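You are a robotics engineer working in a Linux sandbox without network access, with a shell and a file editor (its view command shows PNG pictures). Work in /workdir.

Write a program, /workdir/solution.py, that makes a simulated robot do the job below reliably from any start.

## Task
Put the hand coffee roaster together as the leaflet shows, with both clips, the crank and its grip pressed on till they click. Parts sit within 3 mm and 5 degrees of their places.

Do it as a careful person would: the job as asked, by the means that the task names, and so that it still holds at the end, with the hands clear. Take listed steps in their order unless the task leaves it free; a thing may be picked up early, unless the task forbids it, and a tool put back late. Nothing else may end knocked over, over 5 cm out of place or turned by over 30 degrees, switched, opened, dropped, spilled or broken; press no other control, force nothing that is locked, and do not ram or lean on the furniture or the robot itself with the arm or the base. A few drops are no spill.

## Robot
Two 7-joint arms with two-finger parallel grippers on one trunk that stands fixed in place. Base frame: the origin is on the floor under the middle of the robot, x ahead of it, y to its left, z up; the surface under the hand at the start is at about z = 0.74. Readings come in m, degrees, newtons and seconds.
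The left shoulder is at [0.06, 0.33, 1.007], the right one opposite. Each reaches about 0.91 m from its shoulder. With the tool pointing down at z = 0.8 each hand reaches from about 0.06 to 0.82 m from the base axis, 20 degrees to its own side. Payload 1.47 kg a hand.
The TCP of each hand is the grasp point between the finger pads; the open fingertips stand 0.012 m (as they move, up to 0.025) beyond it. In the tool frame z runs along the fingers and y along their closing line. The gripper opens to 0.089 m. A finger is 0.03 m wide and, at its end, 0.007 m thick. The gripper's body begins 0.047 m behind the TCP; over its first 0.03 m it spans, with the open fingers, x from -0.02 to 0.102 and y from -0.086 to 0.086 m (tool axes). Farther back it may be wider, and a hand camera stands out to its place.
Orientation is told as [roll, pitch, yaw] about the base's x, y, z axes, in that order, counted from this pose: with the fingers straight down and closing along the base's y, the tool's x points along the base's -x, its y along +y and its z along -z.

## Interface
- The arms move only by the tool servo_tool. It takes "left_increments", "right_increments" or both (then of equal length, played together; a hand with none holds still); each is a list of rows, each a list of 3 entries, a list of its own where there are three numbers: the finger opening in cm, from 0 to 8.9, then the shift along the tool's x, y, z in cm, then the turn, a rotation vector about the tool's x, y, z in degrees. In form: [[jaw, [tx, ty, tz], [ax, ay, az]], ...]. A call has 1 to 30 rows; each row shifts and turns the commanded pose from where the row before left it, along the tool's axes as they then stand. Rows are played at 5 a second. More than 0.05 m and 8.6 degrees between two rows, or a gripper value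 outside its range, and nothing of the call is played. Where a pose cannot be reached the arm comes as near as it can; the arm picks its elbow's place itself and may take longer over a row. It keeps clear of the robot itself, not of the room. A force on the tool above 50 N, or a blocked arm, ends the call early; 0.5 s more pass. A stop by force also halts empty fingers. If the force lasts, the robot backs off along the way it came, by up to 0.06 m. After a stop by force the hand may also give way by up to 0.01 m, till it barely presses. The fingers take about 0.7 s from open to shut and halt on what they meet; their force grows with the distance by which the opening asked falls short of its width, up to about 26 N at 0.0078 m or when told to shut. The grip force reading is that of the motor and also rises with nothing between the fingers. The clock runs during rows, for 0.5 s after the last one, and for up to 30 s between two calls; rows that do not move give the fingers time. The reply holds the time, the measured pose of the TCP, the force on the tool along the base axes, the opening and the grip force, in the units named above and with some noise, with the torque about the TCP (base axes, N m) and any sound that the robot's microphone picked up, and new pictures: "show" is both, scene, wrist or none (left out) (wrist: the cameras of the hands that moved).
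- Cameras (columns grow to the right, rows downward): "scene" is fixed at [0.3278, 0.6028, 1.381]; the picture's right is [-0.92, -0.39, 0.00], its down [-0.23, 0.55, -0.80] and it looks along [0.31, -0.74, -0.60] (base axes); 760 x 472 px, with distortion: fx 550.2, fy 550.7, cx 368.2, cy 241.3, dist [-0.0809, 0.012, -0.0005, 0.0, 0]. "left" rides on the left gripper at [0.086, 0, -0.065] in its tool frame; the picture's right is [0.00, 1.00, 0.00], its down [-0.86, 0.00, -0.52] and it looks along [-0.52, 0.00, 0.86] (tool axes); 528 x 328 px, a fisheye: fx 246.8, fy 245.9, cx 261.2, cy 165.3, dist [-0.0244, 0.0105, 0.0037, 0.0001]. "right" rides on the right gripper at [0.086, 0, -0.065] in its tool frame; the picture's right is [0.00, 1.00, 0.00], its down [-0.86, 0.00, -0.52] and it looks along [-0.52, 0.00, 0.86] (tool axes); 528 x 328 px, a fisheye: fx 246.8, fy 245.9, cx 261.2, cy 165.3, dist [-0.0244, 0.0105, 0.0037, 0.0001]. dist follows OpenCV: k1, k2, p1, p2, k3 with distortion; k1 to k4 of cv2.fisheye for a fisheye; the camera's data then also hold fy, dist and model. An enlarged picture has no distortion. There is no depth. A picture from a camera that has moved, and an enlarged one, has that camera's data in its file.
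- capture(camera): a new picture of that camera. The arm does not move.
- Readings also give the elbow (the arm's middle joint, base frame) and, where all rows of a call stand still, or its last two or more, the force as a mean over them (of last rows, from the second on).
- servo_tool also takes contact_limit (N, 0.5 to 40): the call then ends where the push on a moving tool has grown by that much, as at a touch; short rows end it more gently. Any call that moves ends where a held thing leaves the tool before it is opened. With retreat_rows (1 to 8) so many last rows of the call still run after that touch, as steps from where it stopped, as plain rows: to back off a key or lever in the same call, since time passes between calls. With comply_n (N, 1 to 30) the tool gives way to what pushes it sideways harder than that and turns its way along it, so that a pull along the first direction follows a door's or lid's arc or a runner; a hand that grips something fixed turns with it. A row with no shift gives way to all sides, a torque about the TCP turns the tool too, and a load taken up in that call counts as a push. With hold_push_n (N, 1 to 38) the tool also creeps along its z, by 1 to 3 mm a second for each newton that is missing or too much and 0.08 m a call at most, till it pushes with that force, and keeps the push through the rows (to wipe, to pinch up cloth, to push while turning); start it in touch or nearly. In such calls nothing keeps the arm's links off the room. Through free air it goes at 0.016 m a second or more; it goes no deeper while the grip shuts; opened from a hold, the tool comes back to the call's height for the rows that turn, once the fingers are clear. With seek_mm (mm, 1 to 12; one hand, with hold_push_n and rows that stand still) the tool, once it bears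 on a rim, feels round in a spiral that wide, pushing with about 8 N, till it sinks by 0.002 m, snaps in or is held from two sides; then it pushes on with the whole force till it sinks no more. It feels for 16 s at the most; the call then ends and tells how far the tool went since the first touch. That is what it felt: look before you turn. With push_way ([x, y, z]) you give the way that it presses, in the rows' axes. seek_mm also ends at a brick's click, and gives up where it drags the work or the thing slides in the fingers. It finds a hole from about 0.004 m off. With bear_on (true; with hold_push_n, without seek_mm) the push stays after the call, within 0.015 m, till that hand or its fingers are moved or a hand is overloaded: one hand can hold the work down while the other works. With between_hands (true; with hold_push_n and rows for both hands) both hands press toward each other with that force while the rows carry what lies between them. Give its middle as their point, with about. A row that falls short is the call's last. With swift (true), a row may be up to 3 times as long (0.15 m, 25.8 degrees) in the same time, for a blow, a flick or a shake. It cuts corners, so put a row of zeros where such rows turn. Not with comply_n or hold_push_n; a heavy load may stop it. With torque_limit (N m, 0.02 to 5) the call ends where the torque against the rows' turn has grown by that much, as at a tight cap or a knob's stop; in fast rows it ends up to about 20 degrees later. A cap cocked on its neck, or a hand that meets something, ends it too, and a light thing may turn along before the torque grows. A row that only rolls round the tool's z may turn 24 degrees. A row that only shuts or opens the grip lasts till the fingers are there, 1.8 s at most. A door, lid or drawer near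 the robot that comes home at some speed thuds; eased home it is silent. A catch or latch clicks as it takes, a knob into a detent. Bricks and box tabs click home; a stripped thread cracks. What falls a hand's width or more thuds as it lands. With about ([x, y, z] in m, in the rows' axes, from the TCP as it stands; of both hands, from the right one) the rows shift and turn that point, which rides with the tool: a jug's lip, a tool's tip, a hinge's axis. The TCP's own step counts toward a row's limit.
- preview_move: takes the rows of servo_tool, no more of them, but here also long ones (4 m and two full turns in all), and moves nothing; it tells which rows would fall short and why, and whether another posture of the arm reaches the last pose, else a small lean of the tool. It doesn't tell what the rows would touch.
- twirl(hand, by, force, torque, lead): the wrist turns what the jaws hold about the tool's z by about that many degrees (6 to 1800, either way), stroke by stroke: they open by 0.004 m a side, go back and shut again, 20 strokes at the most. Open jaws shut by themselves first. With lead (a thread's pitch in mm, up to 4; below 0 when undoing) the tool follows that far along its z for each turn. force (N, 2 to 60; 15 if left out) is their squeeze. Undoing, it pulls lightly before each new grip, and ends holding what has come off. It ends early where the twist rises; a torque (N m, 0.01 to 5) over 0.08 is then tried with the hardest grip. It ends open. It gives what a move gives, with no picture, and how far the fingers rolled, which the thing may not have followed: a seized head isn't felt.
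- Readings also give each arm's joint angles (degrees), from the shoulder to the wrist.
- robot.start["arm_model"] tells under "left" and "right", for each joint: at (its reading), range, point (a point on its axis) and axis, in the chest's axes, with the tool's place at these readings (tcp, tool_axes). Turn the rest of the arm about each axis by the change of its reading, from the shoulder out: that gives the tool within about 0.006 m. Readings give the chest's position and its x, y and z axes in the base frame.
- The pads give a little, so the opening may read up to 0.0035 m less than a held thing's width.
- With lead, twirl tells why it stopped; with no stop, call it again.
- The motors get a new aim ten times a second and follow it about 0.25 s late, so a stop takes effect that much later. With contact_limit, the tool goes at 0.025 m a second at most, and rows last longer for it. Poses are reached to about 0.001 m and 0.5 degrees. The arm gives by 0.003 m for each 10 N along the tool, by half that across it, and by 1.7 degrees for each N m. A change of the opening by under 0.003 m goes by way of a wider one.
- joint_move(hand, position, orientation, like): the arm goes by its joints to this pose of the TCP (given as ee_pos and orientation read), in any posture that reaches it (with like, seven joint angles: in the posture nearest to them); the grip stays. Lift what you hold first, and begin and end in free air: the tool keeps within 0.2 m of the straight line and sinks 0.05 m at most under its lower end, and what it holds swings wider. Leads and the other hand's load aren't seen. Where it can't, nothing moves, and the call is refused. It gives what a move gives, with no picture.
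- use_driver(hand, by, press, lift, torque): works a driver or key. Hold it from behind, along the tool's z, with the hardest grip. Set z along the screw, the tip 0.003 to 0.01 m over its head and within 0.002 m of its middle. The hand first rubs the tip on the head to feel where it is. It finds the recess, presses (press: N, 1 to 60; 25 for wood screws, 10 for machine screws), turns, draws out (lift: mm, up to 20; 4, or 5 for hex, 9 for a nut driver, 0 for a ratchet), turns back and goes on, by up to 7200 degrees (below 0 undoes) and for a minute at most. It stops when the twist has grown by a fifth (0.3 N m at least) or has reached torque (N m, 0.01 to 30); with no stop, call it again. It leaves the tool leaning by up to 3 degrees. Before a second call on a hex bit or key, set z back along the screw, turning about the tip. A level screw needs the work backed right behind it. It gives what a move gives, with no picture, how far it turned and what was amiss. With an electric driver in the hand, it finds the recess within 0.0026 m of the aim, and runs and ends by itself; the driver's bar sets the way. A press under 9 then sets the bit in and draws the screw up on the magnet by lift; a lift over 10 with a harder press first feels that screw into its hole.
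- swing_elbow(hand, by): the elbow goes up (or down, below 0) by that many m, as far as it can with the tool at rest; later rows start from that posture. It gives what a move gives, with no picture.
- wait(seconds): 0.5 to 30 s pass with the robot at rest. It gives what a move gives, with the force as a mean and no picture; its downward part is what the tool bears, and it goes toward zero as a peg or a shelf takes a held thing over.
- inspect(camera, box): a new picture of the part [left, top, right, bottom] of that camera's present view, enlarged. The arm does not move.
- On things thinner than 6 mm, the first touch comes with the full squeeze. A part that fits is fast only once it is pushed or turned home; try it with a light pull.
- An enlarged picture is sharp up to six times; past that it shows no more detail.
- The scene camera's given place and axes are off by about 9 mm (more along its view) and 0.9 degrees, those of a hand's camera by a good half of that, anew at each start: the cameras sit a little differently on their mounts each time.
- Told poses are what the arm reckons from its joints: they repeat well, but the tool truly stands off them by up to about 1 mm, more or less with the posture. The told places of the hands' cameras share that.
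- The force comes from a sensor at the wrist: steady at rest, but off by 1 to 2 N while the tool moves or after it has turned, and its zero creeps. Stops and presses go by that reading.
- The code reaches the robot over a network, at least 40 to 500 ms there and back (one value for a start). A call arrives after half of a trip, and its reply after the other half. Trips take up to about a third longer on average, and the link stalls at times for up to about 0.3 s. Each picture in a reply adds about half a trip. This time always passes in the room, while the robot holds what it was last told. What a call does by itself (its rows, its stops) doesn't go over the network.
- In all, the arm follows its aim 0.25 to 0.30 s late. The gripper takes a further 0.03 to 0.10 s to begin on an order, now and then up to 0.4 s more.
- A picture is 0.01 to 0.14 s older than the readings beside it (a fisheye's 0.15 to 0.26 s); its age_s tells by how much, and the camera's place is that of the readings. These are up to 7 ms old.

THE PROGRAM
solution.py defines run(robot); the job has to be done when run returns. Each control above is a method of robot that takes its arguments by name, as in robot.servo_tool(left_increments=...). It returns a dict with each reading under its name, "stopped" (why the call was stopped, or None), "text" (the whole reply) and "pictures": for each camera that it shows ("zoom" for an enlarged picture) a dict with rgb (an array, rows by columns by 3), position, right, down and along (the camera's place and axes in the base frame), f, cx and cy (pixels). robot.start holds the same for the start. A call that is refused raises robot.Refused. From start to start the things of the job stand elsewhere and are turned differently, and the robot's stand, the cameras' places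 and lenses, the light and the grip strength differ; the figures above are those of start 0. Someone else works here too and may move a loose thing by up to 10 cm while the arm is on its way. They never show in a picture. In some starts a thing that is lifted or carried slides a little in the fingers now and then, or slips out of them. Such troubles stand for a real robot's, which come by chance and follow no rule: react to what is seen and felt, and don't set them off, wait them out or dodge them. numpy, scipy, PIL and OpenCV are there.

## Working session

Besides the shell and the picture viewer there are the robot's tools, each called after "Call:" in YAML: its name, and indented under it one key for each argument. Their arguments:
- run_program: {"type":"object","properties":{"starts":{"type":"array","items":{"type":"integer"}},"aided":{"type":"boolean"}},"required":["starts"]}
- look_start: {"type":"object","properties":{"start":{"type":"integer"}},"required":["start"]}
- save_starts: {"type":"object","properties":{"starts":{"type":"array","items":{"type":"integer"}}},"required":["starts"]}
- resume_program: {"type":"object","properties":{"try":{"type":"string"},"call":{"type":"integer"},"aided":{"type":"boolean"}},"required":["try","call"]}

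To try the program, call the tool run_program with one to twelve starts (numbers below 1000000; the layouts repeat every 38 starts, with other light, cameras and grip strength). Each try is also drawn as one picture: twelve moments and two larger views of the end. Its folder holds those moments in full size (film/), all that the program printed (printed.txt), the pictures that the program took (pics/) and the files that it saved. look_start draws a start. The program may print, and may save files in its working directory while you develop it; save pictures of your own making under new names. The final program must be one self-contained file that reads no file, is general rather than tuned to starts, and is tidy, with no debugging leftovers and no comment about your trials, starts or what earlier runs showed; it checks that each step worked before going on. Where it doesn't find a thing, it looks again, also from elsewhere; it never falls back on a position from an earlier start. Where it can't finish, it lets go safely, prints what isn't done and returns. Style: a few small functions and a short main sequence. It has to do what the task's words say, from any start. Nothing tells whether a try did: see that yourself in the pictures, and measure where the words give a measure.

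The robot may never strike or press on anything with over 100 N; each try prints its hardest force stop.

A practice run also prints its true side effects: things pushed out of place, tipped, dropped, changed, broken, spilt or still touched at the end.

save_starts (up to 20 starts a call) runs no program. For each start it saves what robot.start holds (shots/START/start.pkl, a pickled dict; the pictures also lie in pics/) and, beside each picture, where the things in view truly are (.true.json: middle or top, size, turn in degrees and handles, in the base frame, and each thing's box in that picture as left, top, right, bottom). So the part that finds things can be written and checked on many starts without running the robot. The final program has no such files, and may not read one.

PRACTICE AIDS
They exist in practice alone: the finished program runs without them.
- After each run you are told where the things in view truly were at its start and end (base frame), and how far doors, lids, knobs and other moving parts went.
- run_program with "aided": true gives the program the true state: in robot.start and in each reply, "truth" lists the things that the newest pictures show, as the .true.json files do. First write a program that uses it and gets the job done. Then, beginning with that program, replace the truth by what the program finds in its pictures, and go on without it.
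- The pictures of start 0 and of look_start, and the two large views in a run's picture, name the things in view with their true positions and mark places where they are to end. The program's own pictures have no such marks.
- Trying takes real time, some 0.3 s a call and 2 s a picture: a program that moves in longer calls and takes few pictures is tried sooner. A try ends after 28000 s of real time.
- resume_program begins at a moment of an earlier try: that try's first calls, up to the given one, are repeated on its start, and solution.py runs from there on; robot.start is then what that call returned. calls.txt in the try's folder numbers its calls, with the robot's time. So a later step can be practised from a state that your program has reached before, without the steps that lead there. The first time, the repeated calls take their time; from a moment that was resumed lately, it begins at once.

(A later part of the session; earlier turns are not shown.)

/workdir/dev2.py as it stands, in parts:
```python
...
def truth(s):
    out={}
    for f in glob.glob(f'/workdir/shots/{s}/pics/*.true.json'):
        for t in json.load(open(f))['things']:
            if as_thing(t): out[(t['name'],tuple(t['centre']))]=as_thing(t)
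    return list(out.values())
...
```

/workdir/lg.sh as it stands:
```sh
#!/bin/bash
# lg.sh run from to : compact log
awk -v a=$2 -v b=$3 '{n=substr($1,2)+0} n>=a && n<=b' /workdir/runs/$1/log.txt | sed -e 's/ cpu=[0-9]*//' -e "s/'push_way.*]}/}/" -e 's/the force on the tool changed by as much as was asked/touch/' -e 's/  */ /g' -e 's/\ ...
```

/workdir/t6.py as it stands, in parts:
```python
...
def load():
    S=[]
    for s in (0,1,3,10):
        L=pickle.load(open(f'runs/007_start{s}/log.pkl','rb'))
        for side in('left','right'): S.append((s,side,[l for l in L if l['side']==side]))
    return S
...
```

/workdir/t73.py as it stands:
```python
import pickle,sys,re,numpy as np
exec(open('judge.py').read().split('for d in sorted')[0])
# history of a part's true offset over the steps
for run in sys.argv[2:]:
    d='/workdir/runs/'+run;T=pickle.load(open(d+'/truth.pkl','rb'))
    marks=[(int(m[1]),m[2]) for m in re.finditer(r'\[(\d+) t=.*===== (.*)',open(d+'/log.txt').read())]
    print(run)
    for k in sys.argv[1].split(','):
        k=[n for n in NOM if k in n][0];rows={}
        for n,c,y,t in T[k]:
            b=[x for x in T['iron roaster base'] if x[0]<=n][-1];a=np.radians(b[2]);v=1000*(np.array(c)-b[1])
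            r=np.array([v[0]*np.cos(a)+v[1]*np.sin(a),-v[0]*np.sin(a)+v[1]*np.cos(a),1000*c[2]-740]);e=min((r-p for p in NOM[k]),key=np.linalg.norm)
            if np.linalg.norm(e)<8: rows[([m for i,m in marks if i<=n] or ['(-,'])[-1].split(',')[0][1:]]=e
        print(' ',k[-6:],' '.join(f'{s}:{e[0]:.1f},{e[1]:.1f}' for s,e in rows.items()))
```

```bash
cd /workdir && W=175 ./lg.sh 017_start1 270 395; python3 t73.py "drum stand" 017_start1; python3 - <<'E'
import pickle
T=pickle.load(open('/workdir/runs/017_start1/truth.pkl','rb'))
last={}
for n,c,y,t in T['red drum stand']:
    k=c[1]>-0.05
    if n>260 and c[0]<0.6 and last.get(k)!=(c,t): print(n,c,y,t);last[k]=(c,t)
E
```

```text
[270 t=614] servo l 4 p [743. 175.8 914.4] [0. 10. 172.4] F [0.1 0. -1.5] gap 44.0 27.4 
[271 t=618] servo l 16 p [501. 13.1 907.3] [-0.1 10.3 80.2] F [0.1 -0.7 -1.3] gap 44.0 28.3 
[272 t=619] servo l 3 p [500.9 12. 906.6] [0.3 9.8 80.3] F [0. -0.9 -1.3] gap 44.0 28.0 
[273 t=624] servo r 18 p [607.4 -174.8 916.3] [0.2 0.2 120.2] F [0.4 -0.4 0.4] gap 88.1 0.0 
[275 t=624] REG 105 tie base 6 moved [0.4 1. 0. 0. 0. -0.3] at [490.6 -49.4 754. ] sup 0.54
[275 t=624] REG 106 seen_grasp stand 1 moved [-0.2 -1. 1.2 0.9 -0.1 -0.4] at [499.8 10.1 849.6] sup 0.68
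[275 t=624] GOAL [502.3 14.7 863. ] [-7.7 9. 80.2] slide [2.1 -0. -0.9 0. -0.9 0. ]
[276 t=627] servo l 7 {cl: 6} p [502.9 15.2 884.9] [0. 10.7 80.3] F [0. 0.2 -1.2] gap 44.0 27.7 
[278 t=627] REG 107 tie base 6 moved [0. -0. 0. 0. 0. -0.2] at [490.6 -49.4 754. ] sup 0.52
[278 t=627] REG 108 seen_grasp stand 1 moved [-0.2 -0.8 0.3 0.6 -0. -0.4] at [501.8 12.7 827.1] sup 0.66
[278 t=627] GOAL [502.6 14.1 863.8] [-7.5 8.8 80. ] slide [1.4 -0. -0. 0. -0.6 0. ]
[279 t=630] servo l 2 p [502.3 14.3 886.1] [0. 10.8 80.3] F [0. -0.1 -1.2] gap 44.0 27.7 
[280 t=631] servo l 12 {cl: 3.5} p [503.3 14.3 881.2] [-0.6 10.8 80.2] F [-0.2 0.2 -0.2] gap 44.0 27.4 STOP stopped in row 5 (left hand): touch; 
[281 t=632] servo l 3 p [501.9 13.5 886. ] [-0.1 10.7 80.3] F [-0.1 -0.1 -1.5] gap 44.0 28.1 
[283 t=632] REG 109 tie base 6 moved [-0.1 0.1 0. 0. 0. -0. ] at [490.5 -49.3 754. ] sup 0.53
[283 t=632] REG 110 seen_grasp stand 1 moved [-0.1 -0.8 0.5 0.7 -0. -0.4] at [501.1 10.9 828.5] sup 0.66
[283 t=632] GOAL [502.3 14.3 863.5] [-7.6 8.8 80. ] slide [1.6 -0. -0.2 0. -0.7 0. ]
[284 t=634] servo l 2 p [502.1 14.5 885.3] [-0.1 10.7 80.3] F [0. 0. -1.5] gap 44.0 27.8 
[285 t=637] servo l 12 {cl: 3.5} p [502.3 14.6 863.7] [-0.1 10.7 80.3] F [0. 0.1 0.3] gap 44.0 27.3 STOP stopped in row 12 (left hand): touch; 
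[285 t=637] inserted; short 0.2 clicked False
[286 t=638] servo l 2 p [502.3 14.6 863.7] [-0.1 10.7 80.3] F [0.2 0.1 0.1] gap 48.4 0.0 
[287 t=640] servo l 5 p [502. 15.2 918.5] [-0.1 10.7 80.3] F [0.1 0.2 0.2] gap 48.4 0.1 
[289 t=640] REG 111 tie base 6 moved [0.1 -0. 0. 0. 0. 0. ] at [490.6 -49.4 754. ] sup 0.55
[289 t=640] REG 112 check_seated stand 1 moved [-0.1 0.2 -0.2 0. -0.1 -0.1] at [501.5 11.8 805.8] sup 0.71
[289 t=640] astray [-0.1 -0.1 0. ]
[289 t=640] TRUE stand minus believed [-0.5 -0.8 0. ] tilt 0 yaw 170 -10
[289 t=640] ===== (6, 'stand')
[289 t=640] plan stand left w 43.6 grasp [0. 1.5 113.7 -7.9 7.9 89.8] posture [626.1 60.9 5.2]
[290 t=644] servo r 14 p [309. -419.8 999.9] [0.1 0. 84.4] F [0. 0. 0.4] gap 88.1 0.0 
[291 t=648] servo l 16 p [310. 420.1 1000.5] [-0.1 0. 124.9] F [0.1 0.3 0.1] gap 48.4 0.0 
[292 t=653] servo l 19 p [781.9 171.5 913.5] [0.2 9.7 172.3] F [-0.3 0.7 0. ] gap 51.2 0.2 
[293 t=653] APP 113 confirm rack 1 views 0.53 at [727. 177.9 798.9] up 1.00 moved [-0.3 -0.2 0. ]
[294 t=654] servo l 2 p [780.5 171. 882.6] [-0.3 10.3 172.3] F [0. 0.8 0.3] gap 51.2 0.0 
[295 t=656] servo l 6 {cl: 5} p [780.2 170.3 858.7] [0.1 10.1 172.2] F [-0.2 0.1 0.1] gap 51.2 0.1 
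[296 t=657] servo l 2 p [780. 169.7 860.1] [0.1 9.6 172.2] F [0.1 -0.1 0.1] gap 51.2 0.2 
[297 t=658] servo l 2 p [780.2 170.7 860.3] [0.1 9.6 172.2] F [-0.1 -0.1 0.2] gap 44.0 28.1 
[298 t=660] servo l 4 p [780.1 171.1 915.1] [0.1 9.6 172.2] F [0.2 -0.3 -1.4] gap 44.0 28.2 
[299 t=664] servo l 16 p [478.9 -107.3 906. ] [0. 9.8 79.6] F [0. -0.7 -1.1] gap 44.0 27.7 
[300 t=665] servo l 3 p [480.1 -109.3 907.4] [0. 9.8 79.6] F [0.2 -0.8 -1.5] gap 44.0 27.5 
[301 t=669] servo r 13 p [588.2 -297.8 918.6] [-0.1 -0.1 119.7] F [0. -0.5 0.2] gap 88.1 0.0 
[303 t=669] REG 114 tie base 7 moved [0. -0.3 0. 0. 0. 0.1] at [490.7 -49.6 754. ] sup 0.59
[303 t=669] REG 115 seen_grasp stand 1 moved [-0.2 -1.3 0.9 0.2 -0.1 -0.2] at [479.5 -111.9 849.9] sup 0.70
[303 t=669] GOAL [480.6 -107.7 863.5] [-7.1 8.5 80. ] slide [1.7 0. -0.6 -0. -0.2 0. ]
[304 t=672] servo l 7 {cl: 6} p [480.5 -107.8 885.3] [0.1 10.8 80.6] F [0. 0. -1.2] gap 44.0 27.9 
[306 t=672] REG 116 tie base 7 moved [0. 0.2 0. 0. 0. 0. ] at [490.7 -49.4 754. ] sup 0.58
[306 t=672] REG 117 seen_grasp stand 1 moved [0.1 -1.1 -0.3 -0.5 0. -0.1] at [479.7 -111.1 826.4] sup 0.67
[306 t=672] GOAL [480.4 -108.5 864.9] [-6.5 7.9 79.9] slide [0.5 0. 0.4 -0. 0.5 0. ]
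[307 t=675] servo l 2 p [480.5 -108.3 887. ] [-0.1 9.2 80.1] F [-0.2 -0.2 -1.2] gap 44.0 27.8 
[308 t=678] servo l 12 {cl: 3.5} p [480.1 -108.8 864.3] [0. 9.3 80.1] F [0.3 -0.2 0.6] gap 44.0 27.9 STOP stopped in row 12 (left hand): touch; 
[308 t=678] inserted; short -0.6 clicked False
[309 t=679] servo l 2 p [480. -108.7 864.2] [0. 9.3 80.1] F [0.1 -0.2 0.3] gap 48.4 0.1 
[310 t=681] servo l 5 p [480.3 -109.6 919. ] [-0.1 9.3 80.1] F [0.1 0.1 0.2] gap 48.4 0.0 
[312 t=681] REG 118 tie base 7 moved [0.1 -0. 0. 0. 0. 0. ] at [490.8 -49.4 754. ] sup 0.59
[312 t=681] REG 119 check_seated stand 1 moved [0.1 0.1 -0.2 0.2 -0.1 -0.1] at [480.1 -110.4 805.8] sup 0.71
[312 t=681] astray [-0.1 0.1 0. ]
[312 t=681] TRUE stand minus believed [-1.1 -0.6 0. ] tilt 0 yaw 170 -10
[312 t=681] ===== (7, 'wind shield')
[312 t=681] plan wind shield left w 3.0 grasp [-3.6 0. 69.6 -15.7 0. 179.3] posture [550.3 53.9 -95.2]
[313 t=686] servo r 12 p [309.6 -419.8 1000.4] [-0.2 0.1 96.5] F [0.2 -0.6 0.6] gap 88.1 0.1 
[314 t=690] servo l 19 p [309.8 420.7 1001.6] [-0.3 -0.1 139. ] F [0.1 0.3 0. ] gap 48.4 0.1 
[315 t=694] joint l 0 {'hand': 'left'} p [309.7 420.2 999.5] [-0.1 -0.1 139.1] F [0.2 0.3 0. ] gap 48.4 0.1 
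[316 t=699] servo l 17 p [669.8 188.6 871.8] [-0.2 10. 82.2] F [0.1 -0.2 -0.1] gap 11.2 0.1 
[317 t=699] APP 120 confirm rack 1 views 0.42 at [728. 178.4 769. ] up 1.00 moved [1. 0.4 0.3]
[318 t=700] servo l 2 p [670.6 189.7 837.5] [0.1 10. 82.2] F [0.2 0. 0.3] gap 11.2 0.0 
[319 t=702] servo l 6 {cl: 5} p [670.2 189.6 815.2] [0.1 10. 82.2] F [0.1 -0.1 0.3] gap 11.2 0.1 
[320 t=703] servo l 2 p [670.5 190.7 816.6] [0.1 10. 82.2] F [0.1 0.1 0. ] gap 11.2 0.1 
[321 t=704] servo l 2 p [670.5 190.7 816.5] [0.1 10. 82.2] F [0.1 0. 0. ] gap 2.8 25.1 
[322 t=706] servo l 4 p [670.2 190.6 871.2] [0.1 10. 82.2] F [-0.2 0. -0.5] gap 2.8 25.5 
[323 t=709] servo l 14 p [525.8 -50.5 863.9] [-0.1 10.1 79.8] F [0. 0.1 -0.5] gap 2.8 25.0 
[324 t=710] servo l 3 p [526.7 -51.8 862.8] [-0.2 10.1 79.7] F [-0.1 0.2 -0.5] gap 2.8 24.8 
[325 t=715] servo r 15 p [633.7 -242.9 886.1] [0.1 0.2 119.9] F [0.1 -0.3 0.6] gap 88.1 0.0 
[327 t=715] REG 121 tie base 8 moved [0.1 -0.6 0. 0. 0. 0.1] at [490.9 -50. 754. ] sup 0.53
[327 t=715] REG 122 seen_grasp wind shield 1 moved [-0.1 0.3 0.9 0.1 0.1 0.3] at [525.6 -55.5 818.6] sup 0.66
[327 t=715] GOAL [526.9 -52.5 820. ] [-7.1 8.3 79.5] slide [-0. -0. -0.9 -0. -0.1 0. ]
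[328 t=718] servo l 7 {cl: 6} p [526.9 -52.2 842.6] [-0.2 10.1 79.7] F [0.1 -0.2 -0.8] gap 2.8 25.2 
[330 t=718] REG 123 tie base 8 moved [-0.2 0.3 0. 0. 0. -0. ] at [490.7 -49.7 754. ] sup 0.55
[330 t=718] REG 124 seen_grasp wind shield 1 moved [-0.3 0.3 1.2 -0. 0.1 0.3] at [525.9 -55.7 798.6] sup 0.65
[330 t=718] GOAL [526.6 -52.5 819.8] [-7. 8.2 79.5] slide [-0. -0. -1.3 -0. 0.1 0. ]
[331 t=721] servo l 2 p [527.1 -52.3 842.4] [0.3 10. 79.8] F [0.2 -0.3 -0.9] gap 2.8 25.4 
[332 t=723] servo l 12 {cl: 3.5} p [526.5 -52.8 831.8] [-0.2 9.5 79.8] F [-0.3 0.2 -0.6] gap 2.8 25.6 STOP stopped in row 7 (left hand): touch; 
[333 t=724] servo l 5 p [526.5 -52.9 842.2] [-0.2 10.1 79.8] F [-0.1 0.3 -0.7] gap 2.8 24.4 
[335 t=724] REG 125 tie base 8 moved [-0.1 -0. 0. 0. 0. 0. ] at [490.7 -49.8 754. ] sup 0.54
[335 t=724] REG 126 seen_grasp wind shield 1 moved [-0.4 0.4 1.5 0.1 0.3 0.2] at [525.4 -56.6 798.5] sup 0.66
[335 t=724] GOAL [526.6 -52.3 819.5] [-7.2 8.1 79.6] slide [-0. -0. -1.5 -0. -0. 0. ]
[336 t=727] servo l 2 p [526.8 -51.4 841.6] [-0.2 10.1 79.8] F [-0.4 0.2 -0.7] gap 2.8 25.1 
[337 t=730] servo l 12 {cl: 3.5} p [526.8 -51.9 820.4] [-0.4 10. 79.9] F [0. 0.2 0. ] gap 3.2 25.4 STOP stopped in row 12 (left hand): touch; 
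[337 t=730] inserted; short 0.9 clicked False
[338 t=731] servo l 2 p [526.8 -51.9 820.4] [-0.4 10. 79.9] F [0.1 0.1 0.1] gap 8.0 0.1 
[339 t=732] servo l 5 p [527.2 -51.9 876. ] [-0.2 10.1 79.9] F [0.1 0.2 0.1] gap 8.0 0.0 
[341 t=732] REG 127 tie base 8 moved [0.3 -0. 0. 0. 0. -0. ] at [491. -49.8 754. ] sup 0.54
[341 t=732] REG 128 check_seated wind shield 1 moved [0.1 -0.2 0.6 -0.1 -0.5 -0.1] at [525.9 -56.1 776.4] sup 0.68
[341 t=732] astray [0.2 0.1 0. ]
[341 t=732] TRUE wind shield minus believed [-0.9 0.1 0.2] tilt 0 yaw -100 -100
[341 t=732] ===== (8, 'wind shield')
[341 t=732] plan wind shield left w 3.0 grasp [-11.5 0. 68.2 -15.7 0. 179.3] posture [588.6 59.8 -94.8]
[342 t=737] servo r 14 p [309.8 -419.9 999.8] [0.3 -0.2 91.4] F [0.2 0. 0.7] gap 88.1 0.1 
[343 t=741] servo l 13 p [709.1 192.7 868.9] [0.1 9.8 82.3] F [0. 0.2 0.1] gap 10.8 0.2 
[344 t=741] APP 129 confirm rack 1 views 0.47 at [727.8 178.2 769.4] up 1.00 moved [-0.2 -0.2 0.4]
[345 t=742] servo l 2 p [709. 192.4 836.8] [0.2 9.8 82.3] F [0.2 0. 0.1] gap 10.8 0.0 
[346 t=744] servo l 6 {cl: 5} p [708.7 191.6 816. ] [-0.2 10.2 82.2] F [-0.1 0.2 -0.1] gap 10.8 0.0 
[347 t=745] servo l 2 p [708.9 192.6 814.8] [-0.2 10.2 82.2] F [-0.1 0. -0.1] gap 10.8 0.0 
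[348 t=746] servo l 2 p [708.9 192.6 814.9] [-0.2 10.2 82.2] F [0.1 0.1 -0.2] gap 2.8 24.9 
[349 t=747] servo l 4 p [709. 192.2 869.4] [-0.2 10.2 82.2] F [0.1 -0.3 -0.7] gap 2.8 25.4 
[350 t=752] servo l 17 p [457.6 -31.2 861.1] [0.2 10. 80. ] F [0. -0.1 -0.7] gap 2.8 25.3 
[351 t=753] servo l 3 p [458.5 -31.6 860.9] [0.2 10. 80. ] F [0. -0.1 -1. ] gap 2.8 25.1 
[352 t=758] servo r 17 p [644. -152.1 888. ] [0.1 0.4 149.7] F [0.3 -0.2 0.1] gap 88.1 0.0 
[354 t=758] REG 130 tie base 9 moved [0.2 0.2 0. 0. 0. 0.1] at [491.2 -49.6 754. ] sup 0.53
[354 t=758] REG 131 seen_grasp wind shield 1 moved [0.1 -0.9 1.3 0.2 -0.3 0.1] at [456.7 -43. 819.2] sup 0.63
[354 t=758] GOAL [458.1 -32. 817.4] [-7. 8.7 79.7] slide [1.3 0. -1.1 0. -0.3 -0. ]
[355 t=762] servo l 7 {cl: 6} p [458.5 -32. 840.3] [0.2 10. 80. ] F [0. 0.1 -0.7] gap 2.8 24.9 
[357 t=762] REG 132 tie base 9 moved [0.1 0.1 0. 0. 0. 0. ] at [491.2 -49.5 754. ] sup 0.52
[357 t=762] REG 133 seen_grasp wind shield 1 moved [0.1 -0.2 0.9 -0.1 0.1 0.3] at [456.8 -42.7 797.9] sup 0.64
[357 t=762] GOAL [457.9 -32.8 818.3] [-7. 8.1 79.6] slide [0.2 0. -0.8 -0. 0.1 -0. ]
[358 t=765] servo l 2 p [457.2 -33.2 840. ] [-0.3 10. 79.9] F [0.3 0. -0.6] gap 2.8 24.8 
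[359 t=767] servo l 12 {cl: 3.5} p [458.6 -32.6 830.6] [-0.4 10.1 79.5] F [0.1 -0.1 0.4] gap 2.8 25.5 STOP stopped in row 7 (left hand): touch; 
[360 t=768] servo l 4 p [457.5 -32.7 840.2] [0.3 10. 80.1] F [-0.2 0. -0.8] gap 2.8 25.4 
[362 t=768] REG 134 tie base 9 moved [-0.3 0. 0. 0. 0. -0. ] at [491. -49.5 754. ] sup 0.53
[362 t=768] REG 135 seen_grasp wind shield 1 moved [-0.1 -0.2 0.8 -0. 0.3 0.2] at [455.5 -43.5 797.7] sup 0.65
[362 t=768] GOAL [457.8 -32.6 818.3] [-7.1 8.1 79.7] slide [0.3 0. -0.8 0. 0.1 -0. ]
[363 t=771] servo l 2 p [458.3 -32.4 840.6] [-0.3 9.5 80. ] F [0. -0.1 -0.6] gap 2.8 25.0 
[364 t=774] servo l 12 {cl: 3.5} p [457.9 -33. 818.8] [-0.5 10. 79.7] F [-0.6 0.7 -0.2] gap 3.2 25.1 STOP stopped in row 12 (left hand): touch; 
[364 t=774] inserted; short 0.5 clicked False
[365 t=775] servo l 2 p [458. -33. 818.9] [-0.5 10. 79.7] F [-0.1 0.2 -0.1] gap 8.0 0.0 
[366 t=776] servo l 5 p [457.4 -32.8 874.5] [-0.5 10. 79.7] F [-0.1 0.3 -0.1] gap 8.0 0.0 
[368 t=776] REG 136 tie base 9 moved [0. -0. 0. 0. 0. -0.1] at [491. -49.5 754. ] sup 0.50
[368 t=776] REG 137 check_seated wind shield 1 moved [-0.1 -0.6 0.6 0.1 0.1 -0.1] at [456.1 -44. 776.4] sup 0.69
[368 t=776] astray [0.6 0. 0. ]
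[368 t=776] TRUE wind shield minus believed [-1.1 -0. 0.2] tilt 0 yaw -100 -100
[368 t=776] ===== (9, 'bearing block')
[368 t=776] plan bearing block right w 15.0 grasp [-0. -0. 29.9 0. -0. 180. ] posture [424.1 34.7 -50.2]
[369 t=782] servo l 17 p [310.2 419.6 1000.5] [0. -0.2 131.1] F [-0.3 0.4 -0.3] gap 8.0 0.0 
[370 t=785] servo r 8 p [544.6 -206.6 825.3] [-0.2 0.2 144.1] F [0.1 -0.8 0.3] gap 22.8 0.0 
[371 t=785] APP 138 confirm bearing block 1 views 0.57 at [543.7 -206.5 747.5] up 1.00 moved [-0.7 -0.1 -0.1]
[372 t=786] servo r 2 p [544. -206.1 791.5] [0. -0.2 144. ] F [0.8 -0.7 0. ] gap 22.8 0.2 
[373 t=788] servo r 6 {cl: 5} p [543.5 -207. 769.7] [0. -0.2 144. ] F [-0.4 -0.4 0.2] gap 22.8 0.1 
[374 t=789] servo r 2 p [543.5 -207. 769.9] [0. -0.1 144. ] F [-0.2 -0.4 0. ] gap 22.8 0.0 
[375 t=790] servo r 2 p [543.3 -206.2 769.8] [0.2 0.2 143.9] F [-0.3 0.1 0.1] gap 14.8 27.8 
[376 t=792] servo r 4 p [543.4 -206.5 824.9] [0.2 0.2 143.9] F [-0.2 -0.2 -0.3] gap 14.8 27.7 
[377 t=795] servo r 12 p [500.5 12.2 916.7] [0.1 0.2 170. ] F [-0.4 -0.5 -0.4] gap 14.8 27.8 
[378 t=796] servo r 3 p [501.7 11.9 916.7] [0. -0.3 170. ] F [-0.5 -0.3 -0.3] gap 14.8 27.7 
[379 t=804] servo l 29 p [502.7 227.1 963.5] [0. -0.2 -89.9] F [-0.3 0. -0.1] gap 88.8 0.0 
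[381 t=804] REG 139 tie base 10 moved [-0.3 0.8 0. 0. 0. 0.1] at [490.8 -48.8 754. ] sup 0.56
[381 t=804] REG 140 seen_grasp bearing block 1 moved [-2.1 0.5 6.6 0. -0.2 -0.2] at [500.4 12.3 901.1] sup 0.41
[381 t=804] GOAL [502.6 12.1 861.1] [0.3 0.1 170.2] slide [-2.3 0. -6.6 0. 0.2 0. ]
[382 t=807] servo r 8 {cl: 6} p [502.9 12.6 892. ] [-0.1 0. 170. ] F [-0.1 -0.2 2.9] gap 14.8 27.5 
[384 t=807] REG 141 tie base 10 moved [-0.1 0.3 0. 0. 0. 0. ] at [490.6 -48.4 754. ] sup 0.53
[384 t=807] REG 142 seen_grasp bearing block 1 moved [-0. 0.4 0.4 0.9 4.6 0. ] at [503.7 12.8 869.9] sup 0.63
[384 t=807] GOAL [498.7 13. 867.6] [-7. 0.7 169.9] slide [1.8 0. -0.4 0. -4.7 0. ]
[385 t=810] servo r 2 p [499.3 11.9 893.3] [-0.1 4.6 170. ] F [0.5 -0.5 -0.7] gap 14.8 27.8 
[386 t=813] servo r 16 {cl: 3.5} p [498.1 13.7 877.1] [0.4 4.4 170.1] F [-0.6 0.3 -1.2] gap 14.8 27.8 STOP stopped in row 12 (right hand): touch; 
[387 t=814] servo r 6 p [498.4 12.5 897.1] [-0.1 4.9 170. ] F [-0.4 0.7 0. ] gap 14.8 28.3 
[389 t=814] REG 143 tie base 10 moved [0. -0.3 0. 0. 0. 0.1] at [490.7 -48.7 754. ] sup 0.52
[389 t=814] REG 144 seen_grasp bearing block 1 moved [-6.3 1.4 -7.2 0.5 2.8 -0. ] at [493.5 14.1 867.9] sup 0.47
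[389 t=814] GOAL [507.1 10.9 874.6] [-4.2 0.3 170.1] slide [-5.9 0. 6.6 -0. -2.8 0. ]
[390 t=817] servo r 2 p [506.8 10.9 902.5] [-0.3 2.9 170.3] F [-0.3 0.1 -0.4] gap 14.8 28.0 
[391 t=820] servo r 15 {cl: 3.5} p [507.1 11.8 884.6] [0.2 2.9 170.3] F [-0.8 0.2 0.8] gap 14.8 27.7 STOP stopped in row 11 (right hand): touch; 
[392 t=822] servo r 6 p [506.8 11. 902.5] [0.2 2.9 170.3] F [-0.4 -0.1 0.1] gap 14.8 28.2 
[394 t=822] REG 145 tie base 10 moved [-0.1 -0.2 0. 0. 0. 0.1] at [490.5 -48.9 754. ] sup 0.50
[394 t=822] REG 146 seen_grasp bearing block 1 moved [0.3 0. 0. -0.3 -1.9 -0. ] at [508.4 10.8 880.3] sup 0.68
[394 t=822] GOAL [501.2 12.1 867.8] [2.8 -0.2 170.3] slide [-0.4 0. -0. 0. 1.9 0. ]
[395 t=824] servo r 2 p [501.4 11.8 896.5] [0.1 -1.8 170.1] F [0.3 0.1 0.4] gap 14.8 28.1 
017_start1
   stand 5:0.0,0.2 6:-0.0,-0.2 7:-0.0,-0.2 8:-0.0,-0.2 9:-0.0,-0.2
271 [0.5, 0.01, 0.849] 170.0 0
272 [0.5, 0.01, 0.849] 170.0 1
276 [0.502, 0.012, 0.827] 170.0 1
279 [0.501, 0.011, 0.828] 170.0 1
280 [0.503, 0.011, 0.824] 170.0 1
281 [0.501, 0.01, 0.828] 170.0 1
284 [0.501, 0.011, 0.828] 170.0 1
285 [0.501, 0.012, 0.806] 170.0 0
286 [0.501, 0.011, 0.806] 170.0 0
299 [0.478, -0.11, 0.848] 170.0 0
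300 [0.479, -0.112, 0.849] 170.0 0
304 [0.479, -0.112, 0.827] 171.0 1
307 [0.48, -0.111, 0.829] 170.0 0
308 [0.479, -0.111, 0.806] 170.0 0
382 [0.501, 0.012, 0.806] 170.0 0
385 [0.501, 0.011, 0.806] 170.0 0
387 [0.506, 0.01, 0.821] 170.0 5
390 [0.51, 0.01, 0.824] 170.0 1
391 [0.511, 0.01, 0.823] 170.0 3
392 [0.511, 0.01, 0.823] 170.0 2
395 [0.507, 0.01, 0.821] 170.0 5
397 [0.506, 0.01, 0.821] 170.0 6
400 [0.507, 0.01, 0.822] 170.0 5
401 [0.507, 0.011, 0.822] 170.0 4
402 [0.506, 0.011, 0.822] 170.0 4
405 [0.506, 0.011, 0.822] 170.0 3
406 [0.506, 0.01, 0.822] 171.0 3
407 [0.505, 0.011, 0.823] 170.0 3
410 [0.507, 0.01, 0.824] 170.0 1
411 [0.51, 0.01, 0.822] 170.0 3
412 [0.51, 0.01, 0.823] 170.0 3
415 [0.507, 0.011, 0.821] 170.0 7
416 [0.507, 0.01, 0.821] 170.0 6
417 [0.506, 0.011, 0.821] 170.0 6
420 [0.506, 0.01, 0.821] 170.0 5
421 [0.506, 0.01, 0.821] 170.0 6
422 [0.506, 0.01, 0.822] 170.0 5
423 [0.495, 0.012, 0.814] 170.0 17
441 [0.495, 0.013, 0.814] 170.0 17
442 [0.495, 0.012, 0.814] 170.0 17
446 [0.495, 0.013, 0.814] 170.0 17
448 [0.495, 0.012, 0.814] 170.0 17
457 [0.495, 0.013, 0.814] 170.0 17
458 [0.495, 0.012, 0.814] 170.0 17
461 [0.495, 0.013, 0.814] 170.0 17
472 [0.495, 0.012, 0.814] 170.0 17
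473 [0.495, 0.013, 0.814] 170.0 17
476 [0.495, 0.012, 0.814] 170.0 17
477 [0.495, 0.013, 0.814] 170.0 17
478 [0.494, 0.012, 0.814] 170.0 17
517 [0.494, 0.013, 0.814] 170.0 17
521 [0.494, 0.012, 0.814] 170.0 17
525 [0.494, 0.012, 0.813] 170.0 17
526 [0.494, 0.013, 0.814] 170.0 17
527 [0.494, 0.012, 0.813] 170.0 17
530 [0.494, 0.013, 0.813] 170.0 17
531 [0.494, 0.013, 0.814] 170.0 17
532 [0.494, 0.013, 0.813] 170.0 17
536 [0.494, 0.013, 0.814] 170.0 16
537 [0.494, 0.013, 0.813] 170.0 16
540 [0.494, 0.012, 0.813] 170.0 17
541 [0.494, 0.013, 0.813] 170.0 16
542 [0.494, 0.012, 0.813] 170.0 16
546 [0.494, 0.013, 0.813] 170.0 16
550 [0.494, 0.014, 0.813] 170.0 16
551 [0.493, 0.013, 0.813] 170.0 16
552 [0.493, 0.012, 0.813] 170.0 16
555 [0.493, 0.011, 0.813] 170.0 16
557 [0.493, 0.01, 0.813] 169.0 16
558 [0.493, 0.013, 0.813] 170.0 16
586 [0.493, 0.012, 0.813] 170.0 16
587 [0.493, 0.013, 0.813] 170.0 16
598 [0.492, 0.013, 0.813] 170.0 16
606 [0.492, 0.014, 0.813] 170.0 16
607 [0.492, 0.013, 0.813] 170.0 16
611 [0.492, 0.011, 0.813] 170.0 16
612 [0.492, 0.012, 0.813] 170.0 16
613 [0.492, 0.013, 0.813] 170.0 16
692 [0.491, 0.013, 0.813] 170.0 16
696 [0.491, 0.012, 0.813] 170.0 16
698 [0.492, 0.013, 0.813] 170.0 16
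703 [0.492, 0.014, 0.813] 170.0 16
704 [0.491, 0.013, 0.813] 170.0 16
705 [0.491, 0.012, 0.813] 170.0 16
709 [0.491, 0.013, 0.813] 170.0 16
718 [0.491, 0.012, 0.813] 170.0 16
719 [0.491, 0.013, 0.813] 170.0 15
720 [0.49, 0.013, 0.813] 170.0 16
722 [0.491, 0.013, 0.813] 170.0 15
767 [0.491, 0.014, 0.813] 170.0 15
768 [0.491, 0.013, 0.813] 170.0 15
772 [0.49, 0.013, 0.813] 170.0 15
773 [0.491, 0.014, 0.813] 170.0 15
774 [0.49, 0.013, 0.813] 170.0 15
777 [0.49, 0.014, 0.813] 170.0 15
778 [0.49, 0.013, 0.813] 170.0 15
792 [0.49, 0.014, 0.813] 170.0 15
793 [0.49, 0.013, 0.813] 170.0 15
797 [0.49, 0.014, 0.813] 170.0 15
800 [0.49, 0.013, 0.813] 170.0 15
819 [0.49, 0.014, 0.813] 170.0 15
820 [0.49, 0.013, 0.813] 170.0 15
826 [0.49, 0.014, 0.813] 170.0 15
836 [0.489, 0.013, 0.813] 170.0 15
839 [0.49, 0.013, 0.813] 170.0 15
840 [0.49, 0.014, 0.813] 170.0 15
849 [0.49, 0.013, 0.813] 170.0 15
855 [0.49, 0.014, 0.813] 170.0 15
856 [0.49, 0.013, 0.813] 170.0 15
857 [0.489, 0.013, 0.813] 170.0 15
858 [0.49, 0.013, 0.813] 170.0 15
898 [0.49, 0.014, 0.813] 170.0 15
904 [0.49, 0.013, 0.813] 170.0 15
908 [0.49, 0.014, 0.813] 170.0 15
918 [0.489, 0.013, 0.813] 170.0 15
919 [0.49, 0.013, 0.813] 170.0 15
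924 [0.49, 0.014, 0.813] 170.0 15
933 [0.489, 0.013, 0.813] 170.0 15
934 [0.49, 0.013, 0.813] 170.0 15
951 [0.49, 0.014, 0.813] 170.0 15
954 [0.49, 0.015, 0.813] 170.0 15
955 [0.49, 0.014, 0.813] 170.0 15
960 [0.49, 0.013, 0.813] 170.0 15
961 [0.49, 0.014, 0.813] 170.0 15
964 [0.49, 0.013, 0.813] 170.0 15
965 [0.49, 0.014, 0.813] 170.0 15
966 [0.49, 0.013, 0.813] 170.0 15
969 [0.49, 0.014, 0.813] 170.0 15
970 [0.49, 0.015, 0.813] 170.0 15
971 [0.49, 0.014, 0.813] 170.0 15
984 [0.49, 0.015, 0.813] 170.0 15
985 [0.49, 0.014, 0.813] 170.0 15
993 [0.49, 0.013, 0.813] 170.0 15
```

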